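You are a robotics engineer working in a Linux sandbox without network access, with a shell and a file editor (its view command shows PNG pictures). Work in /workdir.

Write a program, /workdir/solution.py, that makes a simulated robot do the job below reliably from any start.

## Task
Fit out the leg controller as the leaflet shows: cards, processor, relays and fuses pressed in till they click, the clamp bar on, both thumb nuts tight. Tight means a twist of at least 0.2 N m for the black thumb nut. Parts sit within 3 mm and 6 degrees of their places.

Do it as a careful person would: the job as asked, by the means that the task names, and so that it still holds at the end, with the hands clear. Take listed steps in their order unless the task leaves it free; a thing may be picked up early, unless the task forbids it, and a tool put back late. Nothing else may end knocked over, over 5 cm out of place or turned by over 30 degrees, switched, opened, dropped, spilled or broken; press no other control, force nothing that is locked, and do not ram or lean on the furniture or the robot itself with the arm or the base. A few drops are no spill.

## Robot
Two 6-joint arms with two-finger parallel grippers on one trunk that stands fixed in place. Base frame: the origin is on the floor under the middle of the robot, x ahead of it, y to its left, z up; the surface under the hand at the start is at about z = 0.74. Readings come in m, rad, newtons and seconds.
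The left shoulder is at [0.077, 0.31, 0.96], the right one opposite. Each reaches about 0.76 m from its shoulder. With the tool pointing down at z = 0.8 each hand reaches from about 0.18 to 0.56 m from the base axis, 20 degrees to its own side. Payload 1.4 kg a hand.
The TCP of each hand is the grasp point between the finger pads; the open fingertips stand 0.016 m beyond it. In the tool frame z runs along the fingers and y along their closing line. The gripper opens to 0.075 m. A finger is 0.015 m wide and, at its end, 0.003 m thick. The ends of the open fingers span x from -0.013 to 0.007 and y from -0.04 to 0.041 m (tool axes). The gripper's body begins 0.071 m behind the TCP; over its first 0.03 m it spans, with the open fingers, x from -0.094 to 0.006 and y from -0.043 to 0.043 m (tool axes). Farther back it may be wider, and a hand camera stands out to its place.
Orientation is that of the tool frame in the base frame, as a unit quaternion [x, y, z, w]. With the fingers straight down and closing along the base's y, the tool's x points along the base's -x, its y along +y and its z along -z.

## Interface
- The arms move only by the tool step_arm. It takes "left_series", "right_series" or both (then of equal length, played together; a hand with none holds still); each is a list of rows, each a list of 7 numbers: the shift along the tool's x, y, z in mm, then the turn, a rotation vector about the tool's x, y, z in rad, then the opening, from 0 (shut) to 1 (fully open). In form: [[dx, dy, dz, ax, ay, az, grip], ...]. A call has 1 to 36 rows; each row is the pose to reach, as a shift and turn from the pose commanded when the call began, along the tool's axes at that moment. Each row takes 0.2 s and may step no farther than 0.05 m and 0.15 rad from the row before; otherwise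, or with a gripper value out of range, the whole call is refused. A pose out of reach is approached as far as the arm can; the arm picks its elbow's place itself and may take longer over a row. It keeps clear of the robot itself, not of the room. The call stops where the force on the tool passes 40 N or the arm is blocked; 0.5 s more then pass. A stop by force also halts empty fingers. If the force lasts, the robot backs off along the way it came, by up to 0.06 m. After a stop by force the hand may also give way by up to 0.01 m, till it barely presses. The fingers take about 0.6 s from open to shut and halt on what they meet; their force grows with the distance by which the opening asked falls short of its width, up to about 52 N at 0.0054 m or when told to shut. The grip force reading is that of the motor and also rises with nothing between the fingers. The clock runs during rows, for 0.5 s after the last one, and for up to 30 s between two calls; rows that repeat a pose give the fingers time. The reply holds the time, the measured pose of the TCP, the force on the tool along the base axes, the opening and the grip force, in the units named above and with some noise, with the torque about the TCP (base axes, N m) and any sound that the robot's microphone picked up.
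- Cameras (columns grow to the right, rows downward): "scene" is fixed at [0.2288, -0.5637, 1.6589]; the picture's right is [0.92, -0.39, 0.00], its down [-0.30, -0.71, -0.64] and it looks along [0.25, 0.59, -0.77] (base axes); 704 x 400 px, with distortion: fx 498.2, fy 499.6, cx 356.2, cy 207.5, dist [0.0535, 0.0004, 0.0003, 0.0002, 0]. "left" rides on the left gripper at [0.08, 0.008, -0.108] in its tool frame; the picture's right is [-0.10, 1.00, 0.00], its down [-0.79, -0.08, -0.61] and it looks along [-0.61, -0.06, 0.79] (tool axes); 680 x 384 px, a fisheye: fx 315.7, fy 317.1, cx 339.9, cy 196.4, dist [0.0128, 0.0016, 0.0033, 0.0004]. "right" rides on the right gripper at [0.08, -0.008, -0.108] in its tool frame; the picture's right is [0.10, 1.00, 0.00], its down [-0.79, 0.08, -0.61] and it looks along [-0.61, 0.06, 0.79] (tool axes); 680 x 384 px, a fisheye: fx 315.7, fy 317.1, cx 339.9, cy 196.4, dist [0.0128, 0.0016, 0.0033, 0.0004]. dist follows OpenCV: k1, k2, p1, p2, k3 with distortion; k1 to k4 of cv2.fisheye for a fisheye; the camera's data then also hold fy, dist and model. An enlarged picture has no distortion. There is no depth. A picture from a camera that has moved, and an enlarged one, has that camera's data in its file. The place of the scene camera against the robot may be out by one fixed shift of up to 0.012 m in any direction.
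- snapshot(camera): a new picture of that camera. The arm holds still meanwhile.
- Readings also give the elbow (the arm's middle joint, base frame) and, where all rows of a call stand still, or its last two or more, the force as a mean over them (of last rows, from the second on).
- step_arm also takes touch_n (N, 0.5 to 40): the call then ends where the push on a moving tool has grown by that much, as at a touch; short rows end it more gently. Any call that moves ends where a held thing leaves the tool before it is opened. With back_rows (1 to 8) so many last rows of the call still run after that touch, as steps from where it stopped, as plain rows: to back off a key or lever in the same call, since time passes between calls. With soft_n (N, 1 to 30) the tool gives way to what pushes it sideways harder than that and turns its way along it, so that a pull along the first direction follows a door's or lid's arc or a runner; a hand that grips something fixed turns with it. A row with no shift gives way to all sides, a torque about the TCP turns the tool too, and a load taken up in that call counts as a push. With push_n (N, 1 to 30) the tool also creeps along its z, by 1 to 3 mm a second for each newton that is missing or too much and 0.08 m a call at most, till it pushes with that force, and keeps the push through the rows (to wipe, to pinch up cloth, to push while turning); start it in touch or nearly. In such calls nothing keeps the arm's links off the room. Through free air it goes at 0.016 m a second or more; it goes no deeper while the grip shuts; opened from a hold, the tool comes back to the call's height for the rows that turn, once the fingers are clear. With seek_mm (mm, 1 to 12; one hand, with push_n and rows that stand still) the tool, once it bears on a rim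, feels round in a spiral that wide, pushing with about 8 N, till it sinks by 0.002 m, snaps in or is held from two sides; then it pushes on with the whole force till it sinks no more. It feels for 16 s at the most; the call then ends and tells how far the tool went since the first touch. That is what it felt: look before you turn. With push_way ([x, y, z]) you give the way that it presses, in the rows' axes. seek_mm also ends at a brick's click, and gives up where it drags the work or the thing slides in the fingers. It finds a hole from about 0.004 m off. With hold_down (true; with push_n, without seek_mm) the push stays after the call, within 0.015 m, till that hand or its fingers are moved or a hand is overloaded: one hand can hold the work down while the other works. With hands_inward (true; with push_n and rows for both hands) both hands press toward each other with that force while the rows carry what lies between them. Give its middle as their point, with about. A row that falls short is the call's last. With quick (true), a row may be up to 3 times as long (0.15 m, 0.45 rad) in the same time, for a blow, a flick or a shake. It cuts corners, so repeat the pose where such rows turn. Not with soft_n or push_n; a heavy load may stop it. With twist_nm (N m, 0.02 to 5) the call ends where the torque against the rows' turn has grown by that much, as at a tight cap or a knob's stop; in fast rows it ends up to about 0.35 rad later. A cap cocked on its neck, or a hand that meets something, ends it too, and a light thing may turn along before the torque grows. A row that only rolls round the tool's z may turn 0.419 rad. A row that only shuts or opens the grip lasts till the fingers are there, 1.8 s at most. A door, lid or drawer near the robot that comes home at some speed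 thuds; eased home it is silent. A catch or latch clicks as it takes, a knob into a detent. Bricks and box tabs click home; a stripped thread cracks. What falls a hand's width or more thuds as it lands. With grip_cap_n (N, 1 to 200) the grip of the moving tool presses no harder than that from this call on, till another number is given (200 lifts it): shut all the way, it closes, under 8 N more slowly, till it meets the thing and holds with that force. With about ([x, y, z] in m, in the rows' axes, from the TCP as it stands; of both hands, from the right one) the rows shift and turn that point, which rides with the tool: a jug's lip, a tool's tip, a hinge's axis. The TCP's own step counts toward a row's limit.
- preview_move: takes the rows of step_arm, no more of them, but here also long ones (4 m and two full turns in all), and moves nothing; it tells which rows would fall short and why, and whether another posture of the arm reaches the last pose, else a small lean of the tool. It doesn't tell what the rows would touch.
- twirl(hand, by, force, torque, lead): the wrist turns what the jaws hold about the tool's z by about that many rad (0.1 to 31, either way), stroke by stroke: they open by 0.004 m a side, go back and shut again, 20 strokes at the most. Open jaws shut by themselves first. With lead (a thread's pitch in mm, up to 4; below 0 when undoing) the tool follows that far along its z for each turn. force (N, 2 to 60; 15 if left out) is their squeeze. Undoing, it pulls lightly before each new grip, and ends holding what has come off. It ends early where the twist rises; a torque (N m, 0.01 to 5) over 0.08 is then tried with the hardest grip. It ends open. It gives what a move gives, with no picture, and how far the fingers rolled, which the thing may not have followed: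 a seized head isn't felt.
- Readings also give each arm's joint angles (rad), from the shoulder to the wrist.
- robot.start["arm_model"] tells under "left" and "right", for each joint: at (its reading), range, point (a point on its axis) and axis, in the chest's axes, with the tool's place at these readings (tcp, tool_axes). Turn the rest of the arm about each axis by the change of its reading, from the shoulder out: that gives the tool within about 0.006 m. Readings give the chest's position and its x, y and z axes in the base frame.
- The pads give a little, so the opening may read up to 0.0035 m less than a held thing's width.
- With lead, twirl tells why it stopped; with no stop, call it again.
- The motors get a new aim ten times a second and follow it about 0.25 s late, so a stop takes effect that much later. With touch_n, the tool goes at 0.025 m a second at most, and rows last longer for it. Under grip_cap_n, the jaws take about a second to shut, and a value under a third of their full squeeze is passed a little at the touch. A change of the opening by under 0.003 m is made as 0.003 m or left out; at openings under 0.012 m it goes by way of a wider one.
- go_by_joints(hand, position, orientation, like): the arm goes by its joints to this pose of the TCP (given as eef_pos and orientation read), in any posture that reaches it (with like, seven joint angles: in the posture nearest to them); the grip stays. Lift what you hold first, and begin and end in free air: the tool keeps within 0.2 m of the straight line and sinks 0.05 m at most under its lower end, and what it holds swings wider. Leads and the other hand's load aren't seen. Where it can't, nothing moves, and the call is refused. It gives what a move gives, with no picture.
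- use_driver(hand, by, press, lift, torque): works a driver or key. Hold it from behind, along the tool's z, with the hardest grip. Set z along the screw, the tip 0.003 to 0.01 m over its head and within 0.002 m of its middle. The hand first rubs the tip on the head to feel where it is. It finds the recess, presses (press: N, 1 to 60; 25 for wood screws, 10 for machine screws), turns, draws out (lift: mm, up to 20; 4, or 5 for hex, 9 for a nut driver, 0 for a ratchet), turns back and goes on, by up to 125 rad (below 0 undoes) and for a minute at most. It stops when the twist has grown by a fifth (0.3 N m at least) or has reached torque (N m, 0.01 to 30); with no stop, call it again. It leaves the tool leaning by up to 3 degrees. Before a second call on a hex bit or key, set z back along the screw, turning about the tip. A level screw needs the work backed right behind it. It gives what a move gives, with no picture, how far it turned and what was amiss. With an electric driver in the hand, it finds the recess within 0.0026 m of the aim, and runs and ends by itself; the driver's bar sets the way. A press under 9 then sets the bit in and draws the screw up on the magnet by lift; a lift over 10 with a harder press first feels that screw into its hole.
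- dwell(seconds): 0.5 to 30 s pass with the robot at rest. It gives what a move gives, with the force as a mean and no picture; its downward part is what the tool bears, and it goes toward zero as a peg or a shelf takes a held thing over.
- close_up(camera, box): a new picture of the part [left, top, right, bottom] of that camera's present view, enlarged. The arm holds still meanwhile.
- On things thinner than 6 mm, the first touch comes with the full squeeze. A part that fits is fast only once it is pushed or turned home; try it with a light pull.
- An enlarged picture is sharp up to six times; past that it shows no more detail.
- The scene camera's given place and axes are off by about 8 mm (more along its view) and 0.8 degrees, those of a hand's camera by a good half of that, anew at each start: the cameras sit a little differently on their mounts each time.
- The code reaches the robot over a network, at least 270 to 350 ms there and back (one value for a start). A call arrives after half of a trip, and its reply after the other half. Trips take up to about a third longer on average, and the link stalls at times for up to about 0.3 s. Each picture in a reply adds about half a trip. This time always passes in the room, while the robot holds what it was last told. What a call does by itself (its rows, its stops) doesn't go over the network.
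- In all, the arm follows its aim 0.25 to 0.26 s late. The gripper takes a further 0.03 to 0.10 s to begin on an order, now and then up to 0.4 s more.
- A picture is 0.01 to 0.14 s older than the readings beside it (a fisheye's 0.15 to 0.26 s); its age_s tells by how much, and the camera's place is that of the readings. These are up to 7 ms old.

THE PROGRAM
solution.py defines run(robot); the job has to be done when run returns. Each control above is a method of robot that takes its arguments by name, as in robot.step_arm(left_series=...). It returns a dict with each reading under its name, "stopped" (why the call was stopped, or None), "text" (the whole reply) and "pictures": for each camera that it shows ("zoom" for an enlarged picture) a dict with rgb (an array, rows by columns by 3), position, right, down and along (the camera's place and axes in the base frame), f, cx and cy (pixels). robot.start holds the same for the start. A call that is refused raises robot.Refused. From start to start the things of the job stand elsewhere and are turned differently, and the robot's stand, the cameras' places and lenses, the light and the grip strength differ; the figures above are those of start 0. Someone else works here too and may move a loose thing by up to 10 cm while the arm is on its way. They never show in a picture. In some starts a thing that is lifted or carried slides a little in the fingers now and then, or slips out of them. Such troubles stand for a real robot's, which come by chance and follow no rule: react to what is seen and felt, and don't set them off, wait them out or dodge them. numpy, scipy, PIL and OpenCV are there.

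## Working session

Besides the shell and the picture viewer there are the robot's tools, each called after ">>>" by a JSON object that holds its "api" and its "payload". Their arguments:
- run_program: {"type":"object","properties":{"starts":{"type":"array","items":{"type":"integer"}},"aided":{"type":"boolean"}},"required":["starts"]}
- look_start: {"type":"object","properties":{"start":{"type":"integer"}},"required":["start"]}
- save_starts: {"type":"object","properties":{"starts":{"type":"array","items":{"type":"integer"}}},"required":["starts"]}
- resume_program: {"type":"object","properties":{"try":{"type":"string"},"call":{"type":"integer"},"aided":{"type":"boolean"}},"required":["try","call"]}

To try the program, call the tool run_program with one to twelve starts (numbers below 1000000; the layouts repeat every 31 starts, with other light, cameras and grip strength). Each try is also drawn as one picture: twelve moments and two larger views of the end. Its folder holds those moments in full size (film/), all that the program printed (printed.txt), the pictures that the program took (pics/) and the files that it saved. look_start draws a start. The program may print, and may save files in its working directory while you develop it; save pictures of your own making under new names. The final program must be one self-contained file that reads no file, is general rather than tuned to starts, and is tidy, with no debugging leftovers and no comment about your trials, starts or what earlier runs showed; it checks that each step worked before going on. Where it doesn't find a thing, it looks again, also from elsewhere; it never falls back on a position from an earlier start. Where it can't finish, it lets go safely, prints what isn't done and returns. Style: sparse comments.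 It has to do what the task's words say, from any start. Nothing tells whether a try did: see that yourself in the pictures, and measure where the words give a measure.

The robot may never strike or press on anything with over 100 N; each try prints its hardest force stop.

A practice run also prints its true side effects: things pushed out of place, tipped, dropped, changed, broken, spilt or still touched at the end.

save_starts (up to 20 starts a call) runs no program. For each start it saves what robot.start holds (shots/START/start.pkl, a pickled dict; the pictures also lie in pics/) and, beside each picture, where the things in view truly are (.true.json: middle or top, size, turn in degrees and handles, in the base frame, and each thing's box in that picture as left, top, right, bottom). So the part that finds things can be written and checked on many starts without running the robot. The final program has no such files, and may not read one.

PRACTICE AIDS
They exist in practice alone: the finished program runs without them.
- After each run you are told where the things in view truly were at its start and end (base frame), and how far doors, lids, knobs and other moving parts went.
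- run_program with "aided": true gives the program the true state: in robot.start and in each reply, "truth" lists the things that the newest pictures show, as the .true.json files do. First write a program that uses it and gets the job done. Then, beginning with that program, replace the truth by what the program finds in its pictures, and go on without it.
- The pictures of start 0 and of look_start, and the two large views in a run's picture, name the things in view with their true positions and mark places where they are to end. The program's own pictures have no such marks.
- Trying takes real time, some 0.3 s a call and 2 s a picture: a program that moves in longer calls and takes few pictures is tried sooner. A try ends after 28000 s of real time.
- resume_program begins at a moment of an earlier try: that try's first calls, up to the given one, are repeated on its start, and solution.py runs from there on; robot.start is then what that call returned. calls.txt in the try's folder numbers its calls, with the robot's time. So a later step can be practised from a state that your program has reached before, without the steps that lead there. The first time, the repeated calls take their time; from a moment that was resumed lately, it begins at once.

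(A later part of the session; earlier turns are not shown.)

```bash
cd /workdir && for s in 20 4; do grep -v "cand\|holder" runs/058_start$s/dbg.txt | cut -c1-190; done
```

```text
  35 before [([0.507, -0.076, 0.785], 170.0, 0)]
  35   seats [ 0.8  0.6  0.5  0.5  0.6  0.3  0.1  1.1  1.5  3.1 13.   0.4  1.9  1. ]
  35   seats [0.5 0.5 0.5 0.5 0.6 0.1 0.1 0.5 1.1 1.5 1.5 0.4 1.9 1. ]
  35   seats [0.5 0.5 0.5 0.5 0.6 0.1 0.1 0.7 1.1 1.5 1.8 0.4 1.9 1. ]
  35   seats [0.5 0.5 0.5 0.5 0.6 0.1 0.1 0.4 1.1 1.4 1.5 0.4 1.9 1. ]
  35   seats [0.5 0.6 0.5 0.5 0.6 0.1 0.1 1.  1.1 1.5 2.7 0.4 1.9 1. ]
  35   seats [0.5 0.5 0.5 0.5 0.5 0.1 0.1 0.4 1.1 1.4 1.5 0.4 1.9 1. ]
  35   slide right [-38.   0.   0.] [18. 27.6 41.6]r[127.3 127.3  0. ]
  46     shut 14.0
  47       gone [ 0.5 -0.4  0. ] [ 0.05  0.07 -3.73] [0.3 -0.5 -0.9]r[0.2 0.1 -0. ]
  48       gone [-1.2 -0.5  0. ] [ 9.99  3.47 -4.38] [0.6 1.1 -1.1]r[2.2 -1.6 0.2]
  49       gone [-2.8  0.3  0. ] [11.06  2.44 -5.09] [0.2 2.8 -1.2]r[4.7 -2.4 0.3]
  50       gone [-11.7   1.2   0. ] [ 9.84  0.85 -5.  ] [0.7 11.7 -1.7]r[6. -2.8 0.9]
  51       gone [-25.5   2.1   0. ] [10.51  1.69 -5.69] [2. 25.5 -1.9]r[6.5 -3.  1.3]
  52       gone [-37.8   1.9   0. ] [ 9.95  1.74 -5.26] [4.2 37.6 -2.1]r[6.7 -3.3 1.4]
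  62     slid [514.6 -70.3 740. ]r[0.  0. 170.8] [481.5 -70.4 740. ]r[0.  0. 169.2]
  62 after [([0.474, -0.076, 0.785], 169.0, 0)]
  34 before [([0.566, 0.139, 0.785], -89.0, 0)]
  34   seats [1.9 1.9 2.  2.3 0.2 0.5 1.  0.2 0.2 0.2 0.2 inf 2.1 4.9]
  34   seats [1.  1.4 1.8 1.9 0.1 0.3 0.3 0.2 0.2 0.2 0.2 2.5 1.1 2.3]
  34   seats [1.  1.4 1.7 1.9 0.1 0.3 0.3 0.2 0.2 0.2 0.2 2.6 1.1 2.2]
  34   seats [1.  1.5 1.9 1.9 0.1 0.3 0.3 0.2 0.2 0.2 0.2 2.6 1.1 2.4]
  34   seats [1.2 1.4 1.8 1.9 0.1 0.3 0.3 0.2 0.2 0.2 0.2 3.3 1.1 2.2]
  34   seats [1.2 1.7 1.9 1.9 0.3 0.3 0.5 0.2 0.2 0.2 0.2 3.3 1.3 2.7]
  34   slide left [-37.4   6.6   0. ] [18. 34.3 42.6]r[-110.4 110.4  29.6]
  34       way [19. -7.]
  43     shut 13.8
  44       gone [ 0.8 -0.4  0. ] [ 1.56 -0.5  -3.83] [-1.4 -0.4 -1. ]r[0.2 -0.2 0.1]
  45       gone [-0.2  0.4  0. ] [ 9.52 -3.25 -6.23] [-0.8 0.4 -1.8]r[1. -3.1 -0.5]
  46       gone [-10.2   1.3   0. ] [ 8.31 -1.98 -8.39] [7.9 1.6 -6.6]r[1. -4.5 -0.4]
  47       gone [-22.7   3.2   0. ] [ 9.33 -2.82 -8.32] [18.7  3.7 -12.7]r[1.3 -4.8 -0.4]
  48       gone [-37.6   6.9   0. ] [ 8.85 -2.33 -7.46] [31.7  7.8 -19.9]r[1. -4.5 -0.4]
  58     slid [560.2 140.9 740. ]r[0.  0. -88.6] [524.7 147.9 740. ]r[0.  0. -89.]
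  58 after [([0.53, 0.146, 0.785], -89.0, 0)]
```

View /workdir/runs/058_start20/film.png

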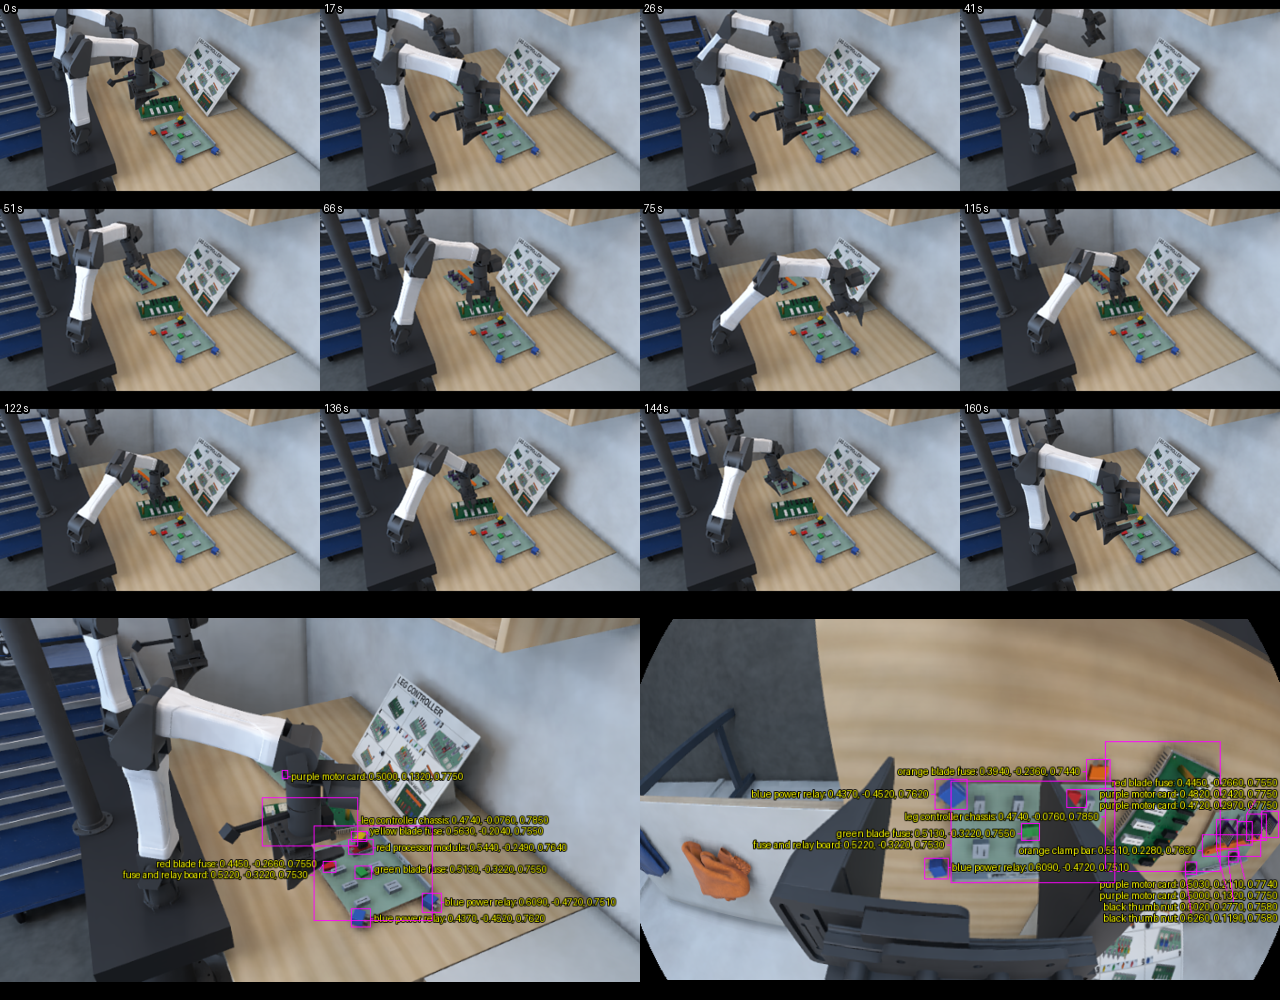

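```bash
cd /workdir && grep -H "plan clamp" runs/045_start*/dbg.txt runs/05[45]_start*/dbg.txt | sed 's/runs.//; s/.dbg.txt//' | cut -c1-200; echo; grep -H "drag \|plan.* inf\|plan .* 1[0-9][0-9]\.\|plan .* 1[2-9]\.\|plan .* [2-9][0-9]\." runs/045_start*/dbg.txt runs/05[45]_start*/dbg.txt | sed 's/runs.//; s/.dbg.txt//' | cut -c1-150
```

```text
045_start10: 730   plan clamp bar 0.5 ('left', '[-37.6  0.  13.8]r[0. 165.  0.]', 20.0, '[517.4 369.8 773.6]r[113.8 124.1 -14.2]')
045_start14: 747   plan clamp bar 0.5 ('left', '[36.5 0.  9.9]r[178.5  0. -23.5]', 20.0, '[545.1 311.7 769.6]r[-130.5 107.4  15.7]')
045_start3: 767   plan clamp bar 0.5 ('left', '[-37.6  0.  13.8]r[0. 165.  0.]', 20.0, '[532.6 347.8 773.1]r[-125.2 114.2  16.7]')
045_start6:1132   plan clamp bar 0.5 ('left', '[37.6 0. 13.8]r[178.5  0. -23.5]', 20.0, '[530.1 371.3 773.3]r[119.3 117.3 -13.1]')
045_start9: 606   plan clamp bar 8.1 ('left', '[45. 0. 10.]r[180.  0.  0.]', 20.0, '[558.8 373.1 770. ]r[125.3 126.9  3.2]')
054_start11: 687   plan clamp bar 0.5 ('left', '[37.6 0. 13.8]r[178.5  0. -23.5]', 20.0, '[522.6 358.6 773.5]r[115.3 121.7 -13.3]')
054_start13: 606   plan clamp bar 8.3 ('left', '[-37.6  0.  13.8]r[178.5  0.  23.5]', 20.0, '[556.3 288.9 773.3]r[-122.2 -119.3 -19.6]')
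054_start15: 682   plan clamp bar 4.2 ('left', '[83.7 0. 14. ]r[-0. -150.  -0.]', 20.0, '[540.9 309. 771.8]r[108.7 -109.4  35.1]')
054_start16:1066   plan clamp bar 6.1 ('left', '[-38.6  0.  17.6]r[178.5  0.  23.5]', 20.0, '[525. 393.4 777.6]r[-118.4 -122.6 -18.5]')
054_start17: 611   plan clamp bar 1.9 ('left', '[36.5 0.  9.9]r[178.5  0. -23.5]', 20.0, '[536.8 364.9 769.1]r[119.5 118.8 -15.2]')
054_start19: 613   plan clamp bar 3.4 ('left', '[84.7 0. 15.7]r[173.9  0. -46.6]', 20.0, '[540.9 312.1 774.9]r[104.4 114.2 -26.7]')
054_start21: 675   plan clamp bar 0.6 ('left', '[67.5 0. 16.6]r[180.  0.  0.]', 20.0, '[556.6 392.7 776.8]r[135. 119.  1.1]')
054_start22: 990   plan clamp bar 4.2 ('left', '[73.3 0. 16.6]r[-0. -165.  -0.]', 20.0, '[531.1 396.9 776.7]r[119. -121.6  17.7]')
054_start23: 662   plan clamp bar 5.4 ('left', '[90. 0. 10.]r[180.  0.  0.]', 20.0, '[531.9 325.2 769.4]r[-126.7 -127.7  -0.2]')
054_start24: 607   plan clamp bar 0.5 ('left', '[37.6 0. 13.8]r[178.5  0. -23.5]', 20.0, '[548.6 356.1 773.8]r[117.1 121. -14.1]')
054_start25: 998   plan clamp bar 0.7 ('left', '[36.5 0.  9.9]r[178.5  0. -23.5]', 20.0, '[546.1 319.5 770.4]r[118.4 118.2 -12. ]')
054_start7: 678   plan clamp bar 0.5 ('left', '[37.6 0. 13.8]r[178.5  0. -23.5]', 20.0, '[520.6 366.1 773.2]r[116.8 120.9 -14.3]')
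055_start0: 763   plan clamp bar 0.8 ('left', '[67.5 0. 17.8]r[180.  0.  0.]', 20.0, '[531.5 402.4 777.3]r[125.3 126.3  3.1]')
055_start1: 690   plan clamp bar 1.3 ('left', '[-37.6  0.  13.8]r[0. 165.  0.]', 20.0, '[535.2 189.8 773.7]r[-116.3 119.1  11.4]')
055_start12: 757   plan clamp bar 0.5 ('left', '[-37.6  0.  13.8]r[0. 165.  0.]', 20.0, '[533.2 343.7 773.5]r[-118.6 118.  15.2]')
055_start12: 789   plan clamp bar 0.8 ('left', '[45.  0. 17.8]r[180.  0.  0.]', 20.0, '[478.6 243.5 769.8]r[-43.1 174.6 -2.8]')
055_start12: 795   plan clamp bar 1.5 ('left', '[73.8 0. 18.6]r[178.5  0. -23.5]', 20.0, '[453.5 230.5 769.6]r[-39.8 159.8  3. ]')
055_start18: 637   plan clamp bar 4.0 ('left', '[-38.6  0.  17.6]r[178.5  0.  23.5]', 20.0, '[539. 287.6 776.7]r[-119.5 -119.1 -16. ]')
055_start2: 632   plan clamp bar 1.5 ('left', '[73.8 0. 18.6]r[178.5  0. -23.5]', 20.0, '[541.5 306.4 778.2]r[117.8 117.5 -11.6]')
055_start26: 631   plan clamp bar 6.1 ('left', '[-38.6  0.  17.6]r[178.5  0.  23.5]', 20.0, '[528.7 289. 776.8]r[-119.9 -119.6 -17. ]')
055_start27: 809   plan clamp bar 0.5 ('left', '[-37.6  0.  13.8]r[0. 165.  0.]', 20.0, '[530.2 426.3 773.2]r[107.5 128. -12.4]')
055_start28: 658   plan clamp bar 4.4 ('left', '[73.3 0. 16.6]r[-0. -165.  -0.]', 20.0, '[540.1 396.5 776.6]r[119.4 -121.2  17.9]')
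055_start28: 686   plan clamp bar 3.7 ('left', '[84.6 0. 15.6]r[-0. -165.  -0.]', 20.0, '[538.7 408.3 775.7]r[120.5 -123.  22.4]')
055_start29: 736   plan clamp bar inf None
055_start29: 772   plan clamp bar 1.2 ('left', '[-38.6  0.  17.6]r[0. 165.  0.]', 20.0, '[571.3 284.8 775.9]r[-118.1 116.5  10.7]')
055_start29: 797   plan clamp bar inf None
055_start29: 955   plan clamp bar inf None
055_start29: 993   plan clamp bar 10.3 ('left', '[5.4 23.2 4. ]r[-15.7 119.3 -119.3]', 8.0, '[540.6 328. 771.9]r[-94.4 81.3 -37.4]')
055_start5: 676   plan clamp bar 1.1 ('left', '[-37.6  0.  13.8]r[0. 165.  0.]', 20.0, '[538.4 382.6 773.9]r[-116.8 117.6  13.1]')
055_start8: 790   plan clamp bar 0.5 ('left', '[37.6 0. 13.8]r[178.5  0. -23.5]', 20.0, '[517.5 369.1 773.3]r[110.5 125.9 -12.9]')

045_start10:  39   plan motor card 0.4 ('left', '[-3. 0. 26.]r[180.  0.  0.]', 44.0, '[447.6 413.2 786.2]r[-132.7 121.6  0.5]')
045_start10:  79   plan motor card 0.4 ('left', '[6. 0. 26.]r[180.  0.  0.]', 44.0, '[453.1 348. 786.2]r[-132.6 121.5  0.6]')
045_start10: 118   plan motor card 0.5 ('left', '[-3. 0. 34.]r[180.  0.  0.]', 44.0, '[457. 301.2 794.2]r[132.8 -121.5  -0.3]')
045_start10: 155   plan motor card 0.8 ('left', '[0.8 0. 33.6]r[178.5  0. -23.5]', 44.0, '[462.9 241.3 793.8]r[-124.5 114.3  16.8]')
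045_start10: 194   plan processor 5.9 ('right', '[0.  6.4 20.9]r[100.8 100.8 -41.8]', 18.0, '[521.3 -121.1 778.8]r[7.9 134.7 -3.1]')
045_start10: 324   plan relay 4.4 ('right', '[16.1 0. 13.7]r[-0. -105.  -0.]', 28.0, '[544.7 -196.7 778.3]r[13.4 164.7 -2.1]')
045_start10: 382   plan relay 4.2 ('right', '[9.5 0. 9.9]r[0. -75. -0.]', 28.0, '[547.1 -346.9 771.7]r[136.6 -102.6  17. ]')
045_start10: 438   plan red fuse 12.4 ('right', '[13.2 -0.4 5.1]r[61.5 -80.2 -80.2]', 31.8, '[435.1 -182.9 768.9]r[-117.9 120.4  16.7]')
045_start10: 515   plan orange fuse 6.1 ('right', '[17.2 0.  5.9]r[0. -75. -0.]', 28.8, '[399.4 -336.  766.2]r[121.2 117.5 42.8]')
045_start10: 570   plan green fuse 5.2 ('right', '[12.8 0. 13.5]r[-0. -90. -0.]', 28.8, '[485.5 -200.4 768.6]r[10.4 -178.9  -1. ]')
045_start10: 671   plan yellow fuse 7.4 ('right', '[13.6 0. -0.8]r[90.  -0. -155.9]', 28.8, '[478.6 -310.5 769.6]r[-61.5 138.6 16.8]')
045_start10: 730   plan clamp bar 0.5 ('left', '[-37.6  0.  13.8]r[0. 165.  0.]', 20.0, '[517.4 369.8 773.6]r[113.8 124.1 -14.2]')
045_start10: 772   plan thumb nut 3.0 ('left', '[0.8 -3.2 21.7]r[-125.6  96.4  33.7]', 25.4, '[617.6 440.6 761.8]r[-0.1 147.2  0.5]')
045_start10: 954   plan thumb nut 2.2 ('left', '[4.3 -4.3 21. ]r[-159.8  66.2  21. ]', 25.4, '[404.6 239.5 764.6]r[153.2 83.4 39.7]')
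045_start14:  40   plan motor card 0.4 ('left', '[-3. 0. 26.]r[0. 180.  0.]', 44.0, '[457.3 419.8 786.3]r[-114. -138.5  0.1]')
045_start14:  80   plan motor card 0.5 ('left', '[-1.6 0. 25.1]r[0. 165.  0.]', 44.0, '[468.3 363.6 785.4]r[106.9 130. -13.9]')
045_start14: 119   plan motor card 11.6 ('left', '[-9.8 0. 34. ]r[0. 90. 0.]', 44.0, '[471.3 324.6 776. ]r[6.7 174. -26.3]')
045_start14: 217   plan motor card 12.6 ('left', '[19.7 0. 29.5]r[-0. -120.  -0.]', 30.2, '[480.6 216.4 772.9]r[6.8 144.3 -2.6]')
045_start14: 297   plan processor 2.2 ('right', '[-6.8 4. 21.9]r[0. 150.  0.]', 26.0, '[507.9 -88.2 776. ]r[-40.8 149.8 -20. ]')
045_start14: 338   plan relay 6.3 ('right', '[18.4 0.  4.5]r[109.6  -0. -142.8]', 28.0, '[565.7 -202.7 780.6]r[35.1 161.9 -4.8]')
045_start14: 394   plan relay 7.8 ('right', '[0. -6.1 1.5]r[-58.1 -58.1 -75.7]', 22.0, '[394.1 -213.2 760.2]r[-130. -108.7 -16.9]')
045_start14: 455   plan red fuse 12.0 ('right', '[13.6 -3.7 5.1]r[61.5 -80.2 -80.2]', 31.8, '[477.3 -181.1 769.1]r[-110.4 127.3  16.8]')
045_start14: 515   plan orange fuse inf None
045_start14: 515     drag right [ 744. -346.  749.] [-83.  34.   0.] [736.9 -347.7 763.3]r[-116.7  89.5 -30.7]
045_start14: 536   plan orange fuse inf None
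045_start14: 536     drag right [ 707. -434.  749.] [-90.   0.   0.] [699.3 -433.2 763.2]r[-105.5 105.5 -36.1]
045_start14: 558   plan orange fuse 5.4 ('right', '[14.7 0. -1.4]r[90.  -0. -155.9]', 28.8, '[612. -435.  758.8]r[-9.3 148.2  2.7]')
045_start14: 615   plan green fuse 5.1 ('right', '[-14.5  0.  11.3]r[142.8  0. 109.6]', 28.8, '[472.3 -68.7 759.3]r[-102.6 132.1  12.8]')
045_start14: 693   plan yellow fuse 5.1 ('right', '[14.  0. 13.5]r[-0. -90. -0.]', 28.8, '[505.1 -283.  769.9]r[43. -173.1  -1.6]')
045_start14: 747   plan clamp bar 0.5 ('left', '[36.5 0.  9.9]r[178.5  0. -23.5]', 20.0, '[545.1 311.7 769.6]r[-130.5 107.4  15.7]')
045_start14: 782   plan thumb nut 1.0 ('left', '[0. 3. 19.]r[-127.3 127.3  0. ]', 25.4, '[444. 452.3 770.3]r[-99.1 148.5  1.7]')
045_start14: 961   plan thumb nut inf None
045_start14: 961     drag left [625. 227. 763.] [-11. -28.   0.] [622.4 227.3 779.8]r[0. 150.  0.]
045_start14: 994   plan thumb nut inf None
045_start14: 994     drag left [619. 226. 767.] [-21. -21.   0.] [618.6 226.4 784.2]r[74.2 135.4 -0.6]
045_start14:1027   plan thumb nut 16.4 ('left', '[2.7 2.7 -2.7]r[11.8 -28.4 43.9]', 25.4, '[610.2 199.6 758.3]r[6.4 151.9 -1.8]')
045_start3:  38   plan motor card 0.5 ('left', '[1.6 0. 25.1]r[178.5  0. -23.5]', 44.0, '[455.9 460.3 785.4]r[-125.2 113.9  16.9]')
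045_start3:  76   plan motor card 0.5 ('left', '[1.6 0. 25.1]r[178.5  0. -23.5]', 44.0, '[461. 403.8 785.3]r[-125.1 113.8  16.6]')
045_start3: 114   plan motor card 1.8 ('left', '[2.5 0. 35.4]r[173.9  0. -46.6]', 44.0, '[466.3 352. 799.9]r[-120.1 109.7  24.5]')
045_start3: 150   plan motor card 11.1 ('left', '[-11.9  0.  31.5]r[0. 105.  0.]', 44.0, '[444.5 333.2 779.6]r[-130.5 118.7  6.2]')
045_start3: 228   plan processor 9.9 ('left', '[0. -19.6 20.9]r[-100.8 100.8  41.8]', 18.0, '[534. -107.4 780.4]r[0.8 134.5  0.5]')
045_start3: 294   plan relay 4.8 ('right', '[18.8 0. 11.3]r[-0. -105.  -0.]', 28.0, '[577.1 -212.6 781.2]r[-48.9 157.  6.1]')
045_start3: 482   plan relay 4.5 ('right', '[-18.4  0.  9.5]r[127.3  0. 127.3]', 28.0, '[464.1 -236.2 780.5]r[-27.1 -177.8  0.1]')
045_start3: 539   plan red fuse 5.6 ('right', '[-14.1  0.  3.6]r[109.6  0. 142.8]', 28.8, '[548. -67.4 769.5]r[-118.5 -119.8 -14.3]')
045_start3: 594   plan orange fuse 6.3 ('right', '[13.6 0. -0.8]r[90.  -0. -155.9]', 28.8, '[583.5 -255.9 768.9]r[21. 146.6 -5.8]')
045_start3: 651   plan green fuse 8.0 ('right', '[14.2 0. 11.7]r[-0. -120.  -0.]', 28.8, '[514.1 -162.2 769.9]r[-2.9 149.9  1.1]')
045_start3: 710   plan yellow fuse 8.3 ('right', '[-16.4  0.  3. ]r[0. 75. 0.]', 28.8, '[482.4 -328.2 765.5]r[8.5 161.6 34.4]')
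045_start3: 767   plan clamp bar 0.5 ('left', '[-37.6  0.  13.8]r[0. 165.  0.]', 20.0, '[532.6 347.8 773.1]r[-125.2 114.2  16.7]')
045_start3: 804   plan thumb nut 1.9 ('left', '[-2.6 -4.5 18.9]r[-76.4 132.3 20.5]', 25.4, '[571.2 483.4 770.1]r[-16.9 148.3  6.9]')
045_start3: 975   plan thumb nut 9.5 ('left', '[2.8 -10.3 16.1]r[-104.3  80.  60.2]', 25.4, '[429.1 524.4 763.2]r[115.8 -113.1  41. ]')
045_start6:  38   plan motor card 0.4 ('left', '[-0. 0. 26.]r[0. 180.  0.]', 44.0, '[464.5 418.5 786.1]r[-127.8 -126.6  -0.3]')
045_start6:  78   plan motor card 0.4 ('left', '[-0. 0. 26.]r[0. 180.  0.]', 44.0, '[464. 362.6 786.3]r[-127.2 -126.3  -0.2]')
045_start6: 114   plan motor card 0.4 ('left', '[3. 0. 26.]r[0. 180.  0.]', 44.0, '[463.9 303.5 786.2]r[-127.5 -126.4  0. ]')
045_start6: 152   plan motor card 4.9 ('left', '[18.8 0. 20.8]r[0. -75. -0.]', 30.2, '[405. 291.8 767.4]r[118.8 121.4 31.7]')
045_start6: 209   plan processor 9.5 ('right', '[6.8 4. 21.9]r[173.9  0. -46.6]', 26.0, '[545.6 -161.5 781.6]r[-110.2 110.4  29.1]')
045_start6: 281   plan relay 4.7 ('right', '[-15.6  0.  0. ]r[90.  0. 155.9]', 28.0, '[567.9 -200.5 777.7]r[134.2 -85.9 37.2]')
045_start6: 339   plan relay 4.4 ('right', '[16.1 0. 13.7]r[-0. -105.  -0.]', 28.0, '[555. -268.3 778.2]r[52.3 156.8 -7.2]')
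045_start6: 396   plan red fuse 1.1 ('right', '[0.  5. 25.2]r[110.4 110.4 -29.6]', 8.6, '[523.4 -223.2 786.9]r[-69.5 135.5 18.1]')
045_start6: 435   plan orange fuse inf None
045_start6: 435     drag right [634. -47. 761.] [-55. -23.   0.] [630. -48.8 777.1]r[98.7 128.7 28.8]
045_start6: 458   plan orange fuse 5.7 ('right', '[0.  7.6 -2.7]r[23.5 -23.5 87.8]', 8.6, '[577.2 -73.2 764. ]r[-64.3 137.8 16.9]')
045_start6: 517   plan green fuse 5.8 ('right', '[-14.5  0.  9.7]r[109.6  0. 142.8]', 28.8, '[466. -105.9 769.8]r[-123.3 -117.  -14.8]')
045_start6: 984   plan green fuse 4.7 ('left', '[-14.  0.  7.5]r[127.3  0. 127.3]', 28.8, '[344.2 215.3 758.5]r[-96. -150.3  -0.8]')
045_start6:1073   plan yellow fuse 5.0 ('right', '[-12.8  0.  10.5]r[127.3  0. 127.3]', 28.8, '[417.9 -285.2 768.4]r[-93.1 -153.  -0.7]')
045_start6:1132   plan clamp bar 0.5 ('left', '[37.6 0. 13.8]r[178.5  0. -23.5]', 20.0, '[530.1 371.3 773.3]r[119.3 117.3 -13.1]')
045_start6:1171   plan thumb nut 1.3 ('left', '[-0.4 -0.4 19.3]r[63.5 -153.3  8.4]', 25.4, '[579.5 279.7 770.6]r[-140.2 -100.8 -18.5]')
045_start6:1355   plan thumb nut 4.1 ('left', '[1.6 -2.8 21.7]r[-139.3  80.4  37.3]', 25.4, '[633.8 265.9 761.9]r[-7.1 146.3  4.1]')
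045_start7:  37   plan motor card 0.5 ('left', '[-1.3 0. 25.9]r[178.5  0. -23.5]', 44.0, '[457. 299.4 786.1]r[-121.8 117.3  16.2]')
045_start7:  74   plan motor card 0.5 ('left', '[7.4 0. 23.6]r[178.5  0. -23.5]', 44.0, '[453.4 402.9 783.7]r[-121.2 117.  16.6]')
045_start7: 110   plan motor card 2.2 ('left', '[2.5 0. 35.4]r[173.9  0. -46.6]', 44.0, '[455.6 351.7 795.6]r[-112.3 108.3  31. ]')
045_start7: 147   plan motor card 11.4 ('left', '[-10.  0.  -3.2]r[0. 105.  0.]', 44.0, '[422.6 268.4 770.9]r[ 4.1 -165.   0.2]')
045_start7: 201   plan processor 7.1 ('right', '[6.1 4. 24.6]r[166.3  0. -68.9]', 26.0, '[563. -122.3 781.3]r[-63.6 122.2 26.3]')
045_start7: 236   plan relay 3.6 ('right', '[8.8 0. 2.4]r[-0. -105.  -0.]', 28.0, '[515.9 -348.4 771.1]r[52.9 156.9 -8. ]')
045_start7: 332   plan relay 4.8 ('right', '[17.3 0. 12.1]r[-0. -120.  -0.]', 28.0, '[605.1 -315.6 779.6]r[63.7 137.3 -16.2]')
045_start9:  37   plan motor card 1.9 ('left', '[3.9 -5.5 46.1]r[-110.4 110.4  29.6]', 10.2, '[487.2 406.5 806.3]r[-1. 150.3  0.5]')
045_start9:  95   plan motor card 1.9 ('left', '[3.9 -5.5 46.1]r[-110.4 110.4  29.6]', 10.2, '[487.5 350.2 806.2]r[-0.5 150.  0.5]')
045_start9: 131   plan motor card 2.3 ('left', '[3.9 -21.2 31.3]r[-110.4 110.4  29.6]', 10.2, '[472.6 294.3 791.5]r[-0.6 150.2  0.9]')
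045_start9: 166   plan motor card 3.1 ('left', '[3.9 -23.8 29.8]r[-110.4 110.4  29.6]', 10.2, '[470.8 238. 790.1]r[-0.7 150.2  0.3]')
045_start9: 203   plan processor 1.5 ('right', '[6.8 4. 21.9]r[173.9  0. -46.6]', 26.0, '[528.4 -207.4 781.7]r[-14. 144.7 -1.2]')
045_start9: 244   plan relay 4.8 ('right', '[-9.4 0. -6.8]r[0. 60. 0.]', 28.0, '[495.2 -311.5 771.5]r[12.6 149.5 -3.8]')
045_start9: 301   plan relay 4.9 ('right', '[-10.  0.  9.5]r[127.3  0. 127.3]', 28.0, '[562.3 -375.8 764.1]r[-106.3 131.9  11.3]')
045_start9: 358   plan red fuse 12.5 ('right', '[13.2 -0.4 5.1]r[61.5 -80.2 -80.2]', 31.8, '[463.9 -233.3 769.2]r[-86.5 141.8 11.8]')
045_start9: 417   plan orange fuse 4.4 ('right', '[13.7 0.  6.8]r[0. -75. -0.]', 28.8, '[478. -379.4 758.5]r[-113.9 -123.9 -14.6]')
045_start9: 474   plan green fuse 12.6 ('right', '[-7.4 -7.4 5.1]r[-84.9 35.2 -35.2]', 31.8, '[484.7 -96.3 760.4]r[-116.6 116.9  18. ]')
045_start9: 532   plan yellow fuse 4.4 ('right', '[-12.8  0.  7.5]r[127.3  0. 127.3]', 28.8, '[452.2 -291.3 768.7]r[111.9 140.8 -0.2]')
045_start9: 606   plan clamp bar 8.1 ('left', '[45. 0. 10.]r[180.  0.  0.]', 20.0, '[558.8 373.1 770. ]r[125.3 126.9  3.2]')
< truncated lines 123-421 >
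...1 ('left', '[13.9 0.  8. ]r[142.8  0. -109.6]', 28.8, '[355.5 121.2 759.1]r[-2.6 -163.8  1. ]')
055_start20: 731   plan yellow fuse 100.1 ('left', '[-13.9  0.  8. ]r[0. 105.  0.]', 28.8, '[356.5 119.2 758.9]r[ 0.4 -164.2  0.6]')
055_start20: 757   plan yellow fuse 100.1 ('left', '[13.9 0.  8. ]r[142.8  0. -109.6]', 28.8, '[357. 120.2 758.9]r[-2.9 -164.1  0.1]')
055_start20: 785   plan yellow fuse 100.1 ('left', '[-13.9  0.  8. ]r[0. 105.  0.]', 28.8, '[355.6 120.2 758.8]r[-0.8 -164.2  0.3]')
055_start20: 811   plan yellow fuse 100.1 ('left', '[-13.9  0.  8. ]r[0. 105.  0.]', 28.8, '[354.7 121. 758.8]r[-2.3 -164.4  -0.1]')
055_start20: 839   plan yellow fuse 100.1 ('left', '[-13.9  0.  8. ]r[0. 105.  0.]', 28.8, '[355.5 120.7 758.7]r[-1.4 -164.7  0.3]')
055_start20: 865   plan yellow fuse 100.1 ('left', '[13.9 0.  8. ]r[142.8  0. -109.6]', 28.8, '[356.4 120.7 758.9]r[-1.2 -164.3  0.6]')
055_start20: 893   plan yellow fuse 100.1 ('left', '[-13.9  0.  8. ]r[0. 105.  0.]', 28.8, '[356.5 120.4 758.7]r[-0.5 -164.6  0.2]')
055_start20: 919   plan yellow fuse 100.1 ('left', '[-13.9  0.  8. ]r[0. 105.  0.]', 28.8, '[356.1 120.7 758.7]r[ 4.3 -164.3  0.5]')
055_start20: 945   plan yellow fuse 100.1 ('left', '[13.9 0.  8. ]r[142.8  0. -109.6]', 28.8, '[353.4 120.4 758.7]r[ 3.6 -164.5  0.3]')
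055_start20: 974   plan yellow fuse 100.1 ('left', '[-13.9  0.  8. ]r[0. 105.  0.]', 28.8, '[356.8 120.4 758.7]r[-0.6 -164.8  -0. ]')
055_start20:1000   plan yellow fuse 100.1 ('left', '[13.9 0.  8. ]r[142.8  0. -109.6]', 28.8, '[352.1 120.5 758.6]r[-11.8 -164.8  -1.1]')
055_start20:1029   plan yellow fuse 100.1 ('left', '[13.9 0.  8. ]r[142.8  0. -109.6]', 28.8, '[351.3 119.8 758.7]r[ 0.4 -164.9  0.6]')
055_start20:1050   plan yellow fuse 100.1 ('left', '[0. -4.5 9.3]r[-58.1 58.1 75.7]', 8.6, '[347.2 118.3 759.1]r[-0.2 164.5 -0.2]')
055_start20:1078   plan yellow fuse 100.1 ('left', '[0. 5.2 8.8]r[80.2 80.2 -61.5]', 8.6, '[366.9 124.9 760. ]r[-149.6 -85.5 -18.2]')
055_start20:1108   plan yellow fuse 100.1 ('left', '[0. 5.2 8.8]r[80.2 80.2 -61.5]', 8.6, '[368.8 121. 759.9]r[-168.7 -47.  -21. ]')
055_start26:  39   plan motor card 1.7 ('left', '[3.9 -20.2 30.5]r[-119.3 119.3  15.7]', 10.2, '[442.9 296.1 790.8]r[0.3 165.4  0.1]')
055_start26:  76   plan motor card 1.9 ('left', '[3.9 -5.5 46.1]r[-110.4 110.4  29.6]', 10.2, '[458.1 407.6 806.2]r[0.5 150.  0.7]')
055_start26: 114   plan motor card 1.9 ('left', '[3.9 -5.5 46.1]r[-110.4 110.4  29.6]', 10.2, '[458.2 351.9 806.2]r[0.6 150.2  0.9]')
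055_start26: 152   plan motor card 5.6 ('left', '[-9.4 0. 19.6]r[109.6  0. 142.8]', 44.0, '[450.9 200.4 769.2]r[128.1 -114.5  13.7]')
055_start26: 208   plan processor 1.5 ('right', '[6.8 4. 21.9]r[173.9  0. -46.6]', 26.0, '[548.9 -167.6 781.2]r[-110.2 110.5  29.7]')
055_start26: 252   plan relay 4.5 ('right', '[18.4 0.  9.5]r[-0. -90. -0.]', 28.0, '[426.1 -336.  780.5]r[136.4 -117.  -0.1]')
055_start26: 331   plan relay 4.8 ('right', '[-8.8 0.  2.4]r[142.8  0. 109.6]', 28.0, '[563.7 -388.  760.1]r[112.4 124.3 -15.1]')
055_start26: 389   plan red fuse 6.1 ('right', '[-11.6  0.  4.3]r[0. 75. 0.]', 28.8, '[473.9 -81. 758.3]r[96.6 144.2 -6.3]')
055_start26: 447   plan orange fuse 5.6 ('right', '[-14.5  0.  11.3]r[142.8  0. 109.6]', 28.8, '[557. -201.4 770.8]r[-69.3 151.7  9.1]')
055_start26: 504   plan green fuse 4.3 ('left', '[0.  5.4 24.4]r[100.8 100.8 -41.8]', 8.6, '[452.2 -148.5 787.7]r[0.2 135.4 -0.3]')
055_start26: 525   plan green fuse 5.6 ('left', '[0. 17.4 23.7]r[100.8 100.8 -41.8]', 8.6, '[440.2 -148.2 787.1]r[0.8 135.5 -0.4]')
055_start26: 571   plan yellow fuse 4.3 ('right', '[0.  3.5 -1.6]r[23.5 -23.5 87.8]', 8.6, '[397.8 -224.5 762.9]r[-107.7 112.9  28.8]')
055_start26: 631   plan clamp bar 6.1 ('left', '[-38.6  0.  17.6]r[178.5  0.  23.5]', 20.0, '[528.7 289. 776.8]r[-119.9 -119.6 -17. ]')
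055_start26: 675   plan thumb nut 2.1 ('left', '[-5.  1.3 18.9]r[19.6 148.9 -5.3]', 25.4, '[581.7 218.8 770.1]r[71.4 129.4 -18.3]')
055_start26: 865   plan thumb nut 101.3 ('left', '[-5.5 -9.5 13. ]r[-90.7 -52.4 -90.7]', 25.4, '[596.6 474.4 763.5]r[115.1 123.4 21.8]')
055_start26: 896   plan thumb nut 5.8 ('right', '[5.5 5.5 17.7]r[52.4 -126.5  21.7]', 25.4, '[368.9 123.8 760.7]r[2.5 136.4  7.3]')
055_start27:  38   plan motor card 0.4 ('left', '[-3. 0. 26.]r[180.  0.  0.]', 44.0, '[457. 462.5 786.2]r[-138.  115.3  0.7]')
055_start27:  73   plan motor card 0.5 ('left', '[-3. 0. 34.]r[180.  0.  0.]', 44.0, '[486.7 297.7 794.3]r[138.1 -115.2  -0.7]')
055_start27: 109   plan motor card 0.5 ('left', '[3.9 -3. 44.6]r[127.3 -127.3  0. ]', 10.2, '[465.1 401.9 803.9]r[16.3 -178.9  1.5]')
055_start27: 171   plan motor card 6.1 ('left', '[19.5 0. 23.7]r[0. -75. -0.]', 30.2, '[483.5 387.2 778.5]r[-101.7 -121.7 -22.8]')
055_start27: 229   plan processor 4.5 ('right', '[-3.9 0. -5.4]r[0. 45. 0.]', 54.0, '[479.7 -31.9 760.3]r[-89. 133.8 17.1]')
055_start27: 286   plan relay 3.9 ('right', '[9.4 0. -6.8]r[90.  -0. -155.9]', 28.0, '[493. -301.3 771.6]r[9.4 149.9 -3.2]')
055_start27: 347   plan relay 3.9 ('right', '[-9.4 0. -6.8]r[0. 60. 0.]', 28.0, '[573. -191.4 771.4]r[11.8 148.9 -3.3]')
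055_start27: 404   plan red fuse 5.8 ('right', '[-15.2  0.  1.5]r[127.3  0. 127.3]', 28.8, '[491. -123.  770.6]r[159.5 -80.3  2.2]')
055_start27: 525   plan orange fuse 1.6 ('left', '[-5.3 0. 25.6]r[178.5  0. -23.5]', 28.8, '[519.3 133.7 802. ]r[29.7 154.  -6.4]')
055_start27: 565   plan green fuse 22.2 ('left', '[14.  2.5 5.1]r[-75.7 -58.1 58.1]', 31.8, '[543.3 -34.5 762.3]r[155.5 67.9 28.3]')
055_start27: 645   plan yellow fuse 14.7 ('right', '[15.6 0.  5. ]r[90.  -0. -155.9]', 28.8, '[456.7 -288.7 772. ]r[40.9 143.6 -12.3]')
055_start27: 749   plan yellow fuse 7.7 ('right', '[-14.7  0.  -1.4]r[0. 60. 0.]', 28.8, '[358.4 -366.5 759.1]r[109.3 109.9 -32.2]')
055_start27: 809   plan clamp bar 0.5 ('left', '[-37.6  0.  13.8]r[0. 165.  0.]', 20.0, '[530.2 426.3 773.2]r[107.5 128. -12.4]')
055_start27: 846   plan thumb nut 1.9 ('left', '[-2.6 -4.5 18.9]r[-76.4 132.3 20.5]', 25.4, '[613.6 282.9 770.1]r[-21.5 144.8  6.6]')
055_start27:1044   plan thumb nut 2.0 ('left', '[-3.7 -3.7 18.9]r[-58. 140.  15.5]', 25.4, '[425.6 512.5 762.5]r[118. -120.6  36.4]')
055_start28:  37   plan motor card 1.6 ('left', '[6.  0. 31.3]r[178.5  0.  23.5]', 44.0, '[473.7 291. 791.5]r[118.7 -119.7  15.3]')
055_start28:  76   plan motor card 1.9 ('left', '[3.9 -5.5 46.1]r[-110.4 110.4  29.6]', 10.2, '[469.1 404.4 806.2]r[0.9 150.1  0.6]')
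055_start28: 112   plan motor card 2.0 ('left', '[3.9 -10.7 43.1]r[-110.4 110.4  29.6]', 10.2, '[463.3 348.7 803.2]r[0.9 150.  0.3]')
055_start28: 147   plan motor card 6.4 ('left', '[18.8 0. 20.8]r[0. -75. -0.]', 30.2, '[484.5 179.9 765.2]r[-123.  122.2  9.8]')
055_start28: 206   plan processor 9.4 ('right', '[-5.5 4. 20.1]r[0. 120.  0.]', 26.0, '[512.2 -97.6 771.9]r[-96. 121.2 25.6]')
055_start28: 283   plan relay 5.1 ('right', '[-15.6  0.  0. ]r[0. 60. 0.]', 28.0, '[575.1 -281.3 777.7]r[73.9 133.1 -19.7]')
055_start28: 343   plan relay 11.5 ('right', '[10.3 2.5 7.5]r[-52.4 -90.7 90.7]', 35.0, '[580.1 -378.5 764.9]r[19.2 146.5 13. ]')
055_start28: 401   plan red fuse 8.8 ('right', '[14.8 0. 23.8]r[-0. -105.  -0.]', 28.8, '[476.4 -241.7 771.1]r[-66.2 154.  9.4]')
055_start28: 460   plan orange fuse 8.3 ('right', '[-13.9  0.  12.9]r[0. 60. 0.]', 28.8, '[492.4 -293.4 769.9]r[13.5 148.3 -1.1]')
055_start28: 519   plan green fuse 6.0 ('right', '[-10.9  0.  3.9]r[0. 45. 0.]', 28.8, '[454.7 -104.2 759.3]r[-106.9 111.3  29.8]')
055_start28: 577   plan yellow fuse 5.0 ('right', '[13.6 0. -0.8]r[90.  -0. -155.9]', 28.8, '[385.1 -330.9 758.3]r[-20.9 148.3  6.5]')
055_start28: 658   plan clamp bar 4.4 ('left', '[73.3 0. 16.6]r[-0. -165.  -0.]', 20.0, '[540.1 396.5 776.6]r[119.4 -121.2  17.9]')
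055_start28: 686   plan clamp bar 3.7 ('left', '[84.6 0. 15.6]r[-0. -165.  -0.]', 20.0, '[538.7 408.3 775.7]r[120.5 -123.  22.4]')
055_start28: 837   plan thumb nut 1.8 ('left', '[0.  2.3 18.5]r[119.3 -119.3  15.7]', 25.4, '[581.5 426.5 769.6]r[-124.4 -114.7 -17.4]')
055_start28:1038   plan thumb nut 101.0 ('left', '[-0.2 -0.6 19.3]r[102. -132.9  13.4]', 25.4, '[586.6 204.3 770.6]r[131.4 -106.8  21.1]')
055_start28:1068   plan thumb nut 2.3 ('right', '[-2.9 5.1 20.2]r[76.4 132.3 -20.5]', 25.4, '[374.5 120.1 760.2]r[4. 144.8 -1.1]')
055_start29:  37   plan motor card 0.4 ('left', '[3. 0. 26.]r[0. 180.  0.]', 44.0, '[527.5 357. 786.2]r[-127. -127.2  -0.1]')
055_start29:  75   plan motor card 0.4 ('left', '[3. 0. 26.]r[0. 180.  0.]', 44.0, '[527.2 413. 786.2]r[-126.7 -127.1  -0.4]')
055_start29: 127   plan motor card 6.0 ('left', '[19.1 0. 17.6]r[109.6  -0. -142.8]', 30.2, '[466.5 318.3 766.8]r[0.3 150.6  0.1]')
055_start29: 183   plan motor card 5.6 ('left', '[18.8 0. 20.8]r[0. -75. -0.]', 30.2, '[397.7 225. 761.9]r[-106.7 -134.6  -8.4]')
055_start29: 240   plan processor 15.2 ('right', '[0. -10.  22.3]r[-110.4 110.4  29.6]', 18.0, '[601.8 -156.  781.7]r[-0.3 149.7  0.1]')
055_start29: 335   plan relay 17.2 ('right', '[-15.6 12.5  7.5]r[80.9 46.7 46.7]', 35.0, '[610.1 -116.3 777.7]r[-7.3 149.6  2.4]')
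055_start29: 393   plan relay 12.6 ('right', '[13.6 -17.8  7.5]r[41.8 -100.8 -100.8]', 35.0, '[609.9 -360.5 775.7]r[-13.6 133.9  5.1]')
055_start29: 454   plan red fuse 5.8 ('right', '[13.3 0.  0.7]r[109.6  -0. -142.8]', 28.8, '[480.3 -126.1 768.7]r[22.2 162.  -4.7]')
055_start29: 510   plan orange fuse 12.0 ('right', '[-14.5  0.  11.3]r[142.8  0. 109.6]', 28.8, '[594.2 -272.  770.3]r[-67.7 152.6  9.6]')
055_start29: 569   plan green fuse 8.4 ('right', '[14.  0.  7.5]r[-0. -90. -0.]', 28.8, '[552.2 -229.1 769.5]r[144.8 -104.4  3.3]')
055_start29: 626   plan yellow fuse 9.1 ('right', '[14.9 0.  6.5]r[0. -75. -0.]', 28.8, '[551.4 -368.6 764.4]r[-119.8 119.6  15.7]')
055_start29: 645   plan yellow fuse 9.2 ('right', '[9.2 0. 0.6]r[46.6  -0. -173.9]', 28.8, '[551.5 -360.6 762.4]r[110. 110.8 -30.4]')
055_start29: 736   plan clamp bar inf None
055_start29: 736     drag left [593. 333. 767.] [-42. -17.   0.] [591.7 336.7 784.1]r[-130.5 101.7  -2.5]
055_start29: 772   plan clamp bar 1.2 ('left', '[-38.6  0.  17.6]r[0. 165.  0.]', 20.0, '[571.3 284.8 775.9]r[-118.1 116.5  10.7]')
055_start29: 797   plan clamp bar inf None
055_start29: 797     drag left [577. 323. 768.] [ 0. 15.  0.] [579.2 323.5 785.3]r[0. 165.  0.]
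055_start29: 955   plan clamp bar inf None
055_start29: 955     drag left [569. 323. 767.] [ 0. 90.  0.] [570.4 323.3 784.5]r[-21.6 163.7  2.8]
055_start29: 993   plan clamp bar 10.3 ('left', '[5.4 23.2 4. ]r[-15.7 119.3 -119.3]', 8.0, '[540.6 328. 771.9]r[-94.4 81.3 -37.4]')
055_start29:1056   plan thumb nut 1.9 ('left', '[5.  1.3 18.9]r[168.8 22.2 -45.2]', 25.4, '[629.1 231.9 770.1]r[-5.9 148.  -0.8]')
055_start29:1240   plan thumb nut 1.0 ('left', '[0.8 2.9 19. ]r[-109.6 142.8  0. ]', 25.4, '[507.3 457.1 770.5]r[-124.5 126.8  2.7]')
055_start5:  38   plan motor card 0.4 ('left', '[-0. 0. 26.]r[180.  0.  0.]', 44.0, '[473.3 448.5 786.2]r[-126.  128.4  0.5]')
055_start5:  80   plan motor card 0.5 ('left', '[-3. 0. 34.]r[180.  0.  0.]', 44.0, '[472.6 395.6 794.3]r[-126.3 128.2  0.7]')
055_start5: 139   plan motor card 1.1 ('left', '[-3. 0. 30.]r[180.  0.  0.]', 44.0, '[474.2 507.8 790.5]r[-126.3 128.2  1.2]')
055_start5: 177   plan motor card 9.7 ('left', '[10.1 0.  2.8]r[90.  -0. -155.9]', 44.0, '[453.7 297.2 765.8]r[84.9 146.2  3.4]')
055_start5: 234   plan processor 5.2 ('left', '[0. -8.3 22.3]r[-100.8 100.8  41.8]', 18.0, '[547. -65.8 781.9]r[0.2 135.  -0.2]')
055_start5: 276   plan relay 4.4 ('right', '[17.6 0.  1.6]r[109.6  -0. -142.8]', 28.0, '[530.1 -181.3 779.7]r[-23.5 163.2  3.5]')
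055_start5: 334   plan relay 4.0 ('right', '[-7.  0. -2.5]r[127.3  0. 127.3]', 28.0, '[440.6 -249.4 769.4]r[83.6 159.4 -1.4]')
055_start5: 412   plan red fuse 1.6 ('left', '[0.  5. 25.2]r[110.4 110.4 -29.6]', 8.6, '[463.3 -109.5 788.6]r[0.6 150.4  0. ]')
055_start5: 458   plan orange fuse inf None
055_start5: 458     drag right [ 567. -113.  760.] [14.  6.  0.] [566.2 -113.3 777.6]r[-91.4 124.7  5.2]
055_start5: 476   plan orange fuse 8.0 ('right', '[-14.7  0.  -1.4]r[0. 60. 0.]', 28.8, '[570.2 -102.6 770. ]r[25. 146.8 -7.9]')
055_start5: 534   plan green fuse 5.7 ('right', '[-15.7  0.  -2. ]r[0. 60. 0.]', 28.8, '[430.5 -81.2 771. ]r[-13.1 147.5  4.5]')
055_start5: 597   plan yellow fuse inf None
055_start5: 597     drag right [ 523. -281.  752.] [ -6. -14.   0.] [521.8 -285.2 768.8]r[139. 106.7 -9.1]
055_start5: 620   plan yellow fuse 5.1 ('right', '[13.6 0. -0.8]r[90.  -0. -155.9]', 28.8, '[510.9 -297.3 758.1]r[-13.5 148.7  3.5]')
055_start5: 676   plan clamp bar 1.1 ('left', '[-37.6  0.  13.8]r[0. 165.  0.]', 20.0, '[538.4 382.6 773.9]r[-116.8 117.6  13.1]')
055_start5: 715   plan thumb nut 1.1 ('left', '[0. 3. 19.]r[127.3 127.3 -0. ]', 25.4, '[589.3 404.9 770.9]r[132.8 117.1 10.3]')
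055_start5: 904   plan thumb nut 2.0 ('left', '[5. -1.3 18.9]r[-168.8  22.2  45.2]', 25.4, '[594.5 344.3 770.1]r[-21. 146.6  3.4]')
055_start8:  39   plan motor card 0.5 ('left', '[3.9 -3. 44.6]r[127.3 -127.3  0. ]', 10.2, '[464.9 236.3 804.8]r[11.1 -179.4  -0. ]')
055_start8:  78   plan motor card 0.5 ('left', '[1.6 0. 25.1]r[178.5  0. -23.5]', 44.0, '[453.6 349.9 785.3]r[-127.  112.1  17. ]')
055_start8: 116   plan motor card 1.7 ('left', '[11.4 0. 26.7]r[178.5  0. -23.5]', 44.0, '[447.9 396.2 786.8]r[-126.6 112.  17.4]')
055_start8: 153   plan motor card 7.0 ('left', '[19.1 0. 17.6]r[109.6  -0. -142.8]', 30.2, '[497.7 274. 781. ]r[39.4 144.7  3. ]')
055_start8: 209   plan processor 14.2 ('right', '[0.  3.8 22.3]r[-110.4 110.4  29.6]', 18.0, '[561.2 -154.  781.8]r[-0.4 149.6  0.5]')
055_start8: 304   plan relay 3.9 ('right', '[-10.  0.  9.5]r[127.3  0. 127.3]', 28.0, '[515.8 -252.5 772.2]r[38.4 175.7 -0.5]')
055_start8: 362   plan relay 10.3 ('right', '[-11.6 11.6  7.5]r[84.9 35.2 35.2]', 35.0, '[589.6 -93.5 771.7]r[-53.2 133.8 -6.6]')
055_start8: 420   plan red fuse 22.1 ('right', '[12.4 -8.1 5.1]r[-84.9 -35.2 35.2]', 31.8, '[562.8 -92.2 764. ]r[-113.4 -112.9 -20.1]')
055_start8: 536   plan orange fuse inf None
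055_start8: 536     drag right [ 638. -371.  749.] [-55. -23.   0.] [634. -375.4 765.2]r[108.7 112.  17.4]
055_start8: 559   plan orange fuse 7.2 ('right', '[-13.6  0.  -0.8]r[0. 60. 0.]', 28.8, '[577. -394.7 758.1]r[-19. 148.1  5.1]')
055_start8: 657   plan green fuse 8.5 ('right', '[15.9 0. 12.7]r[-0. -120.  -0.]', 28.8, '[504.7 -138.3 771.7]r[-45.9 143.4 12.2]')
055_start8: 715   plan yellow fuse 11.7 ('right', '[-13.5  0.  1.7]r[142.8  0. 109.6]', 28.8, '[464.2 -386.7 758.2]r[65.2 153.7 -9.2]')
055_start8: 790   plan clamp bar 0.5 ('left', '[37.6 0. 13.8]r[178.5  0. -23.5]', 20.0, '[517.5 369.1 773.3]r[110.5 125.9 -12.9]')
055_start8: 829   plan thumb nut 1.0 ('left', '[-0. -3. 19.]r[-127.3 -127.3  -0. ]', 25.4, '[566.7 325.7 770.3]r[-145.8 103.7  -4.3]')
055_start8:1001   plan thumb nut 8.6 ('left', '[-0. -8.6 14.9]r[-90.7 90.7 52.4]', 25.4, '[407.2 474.5 761.5]r[129.3 -92.8 31.9]')
```

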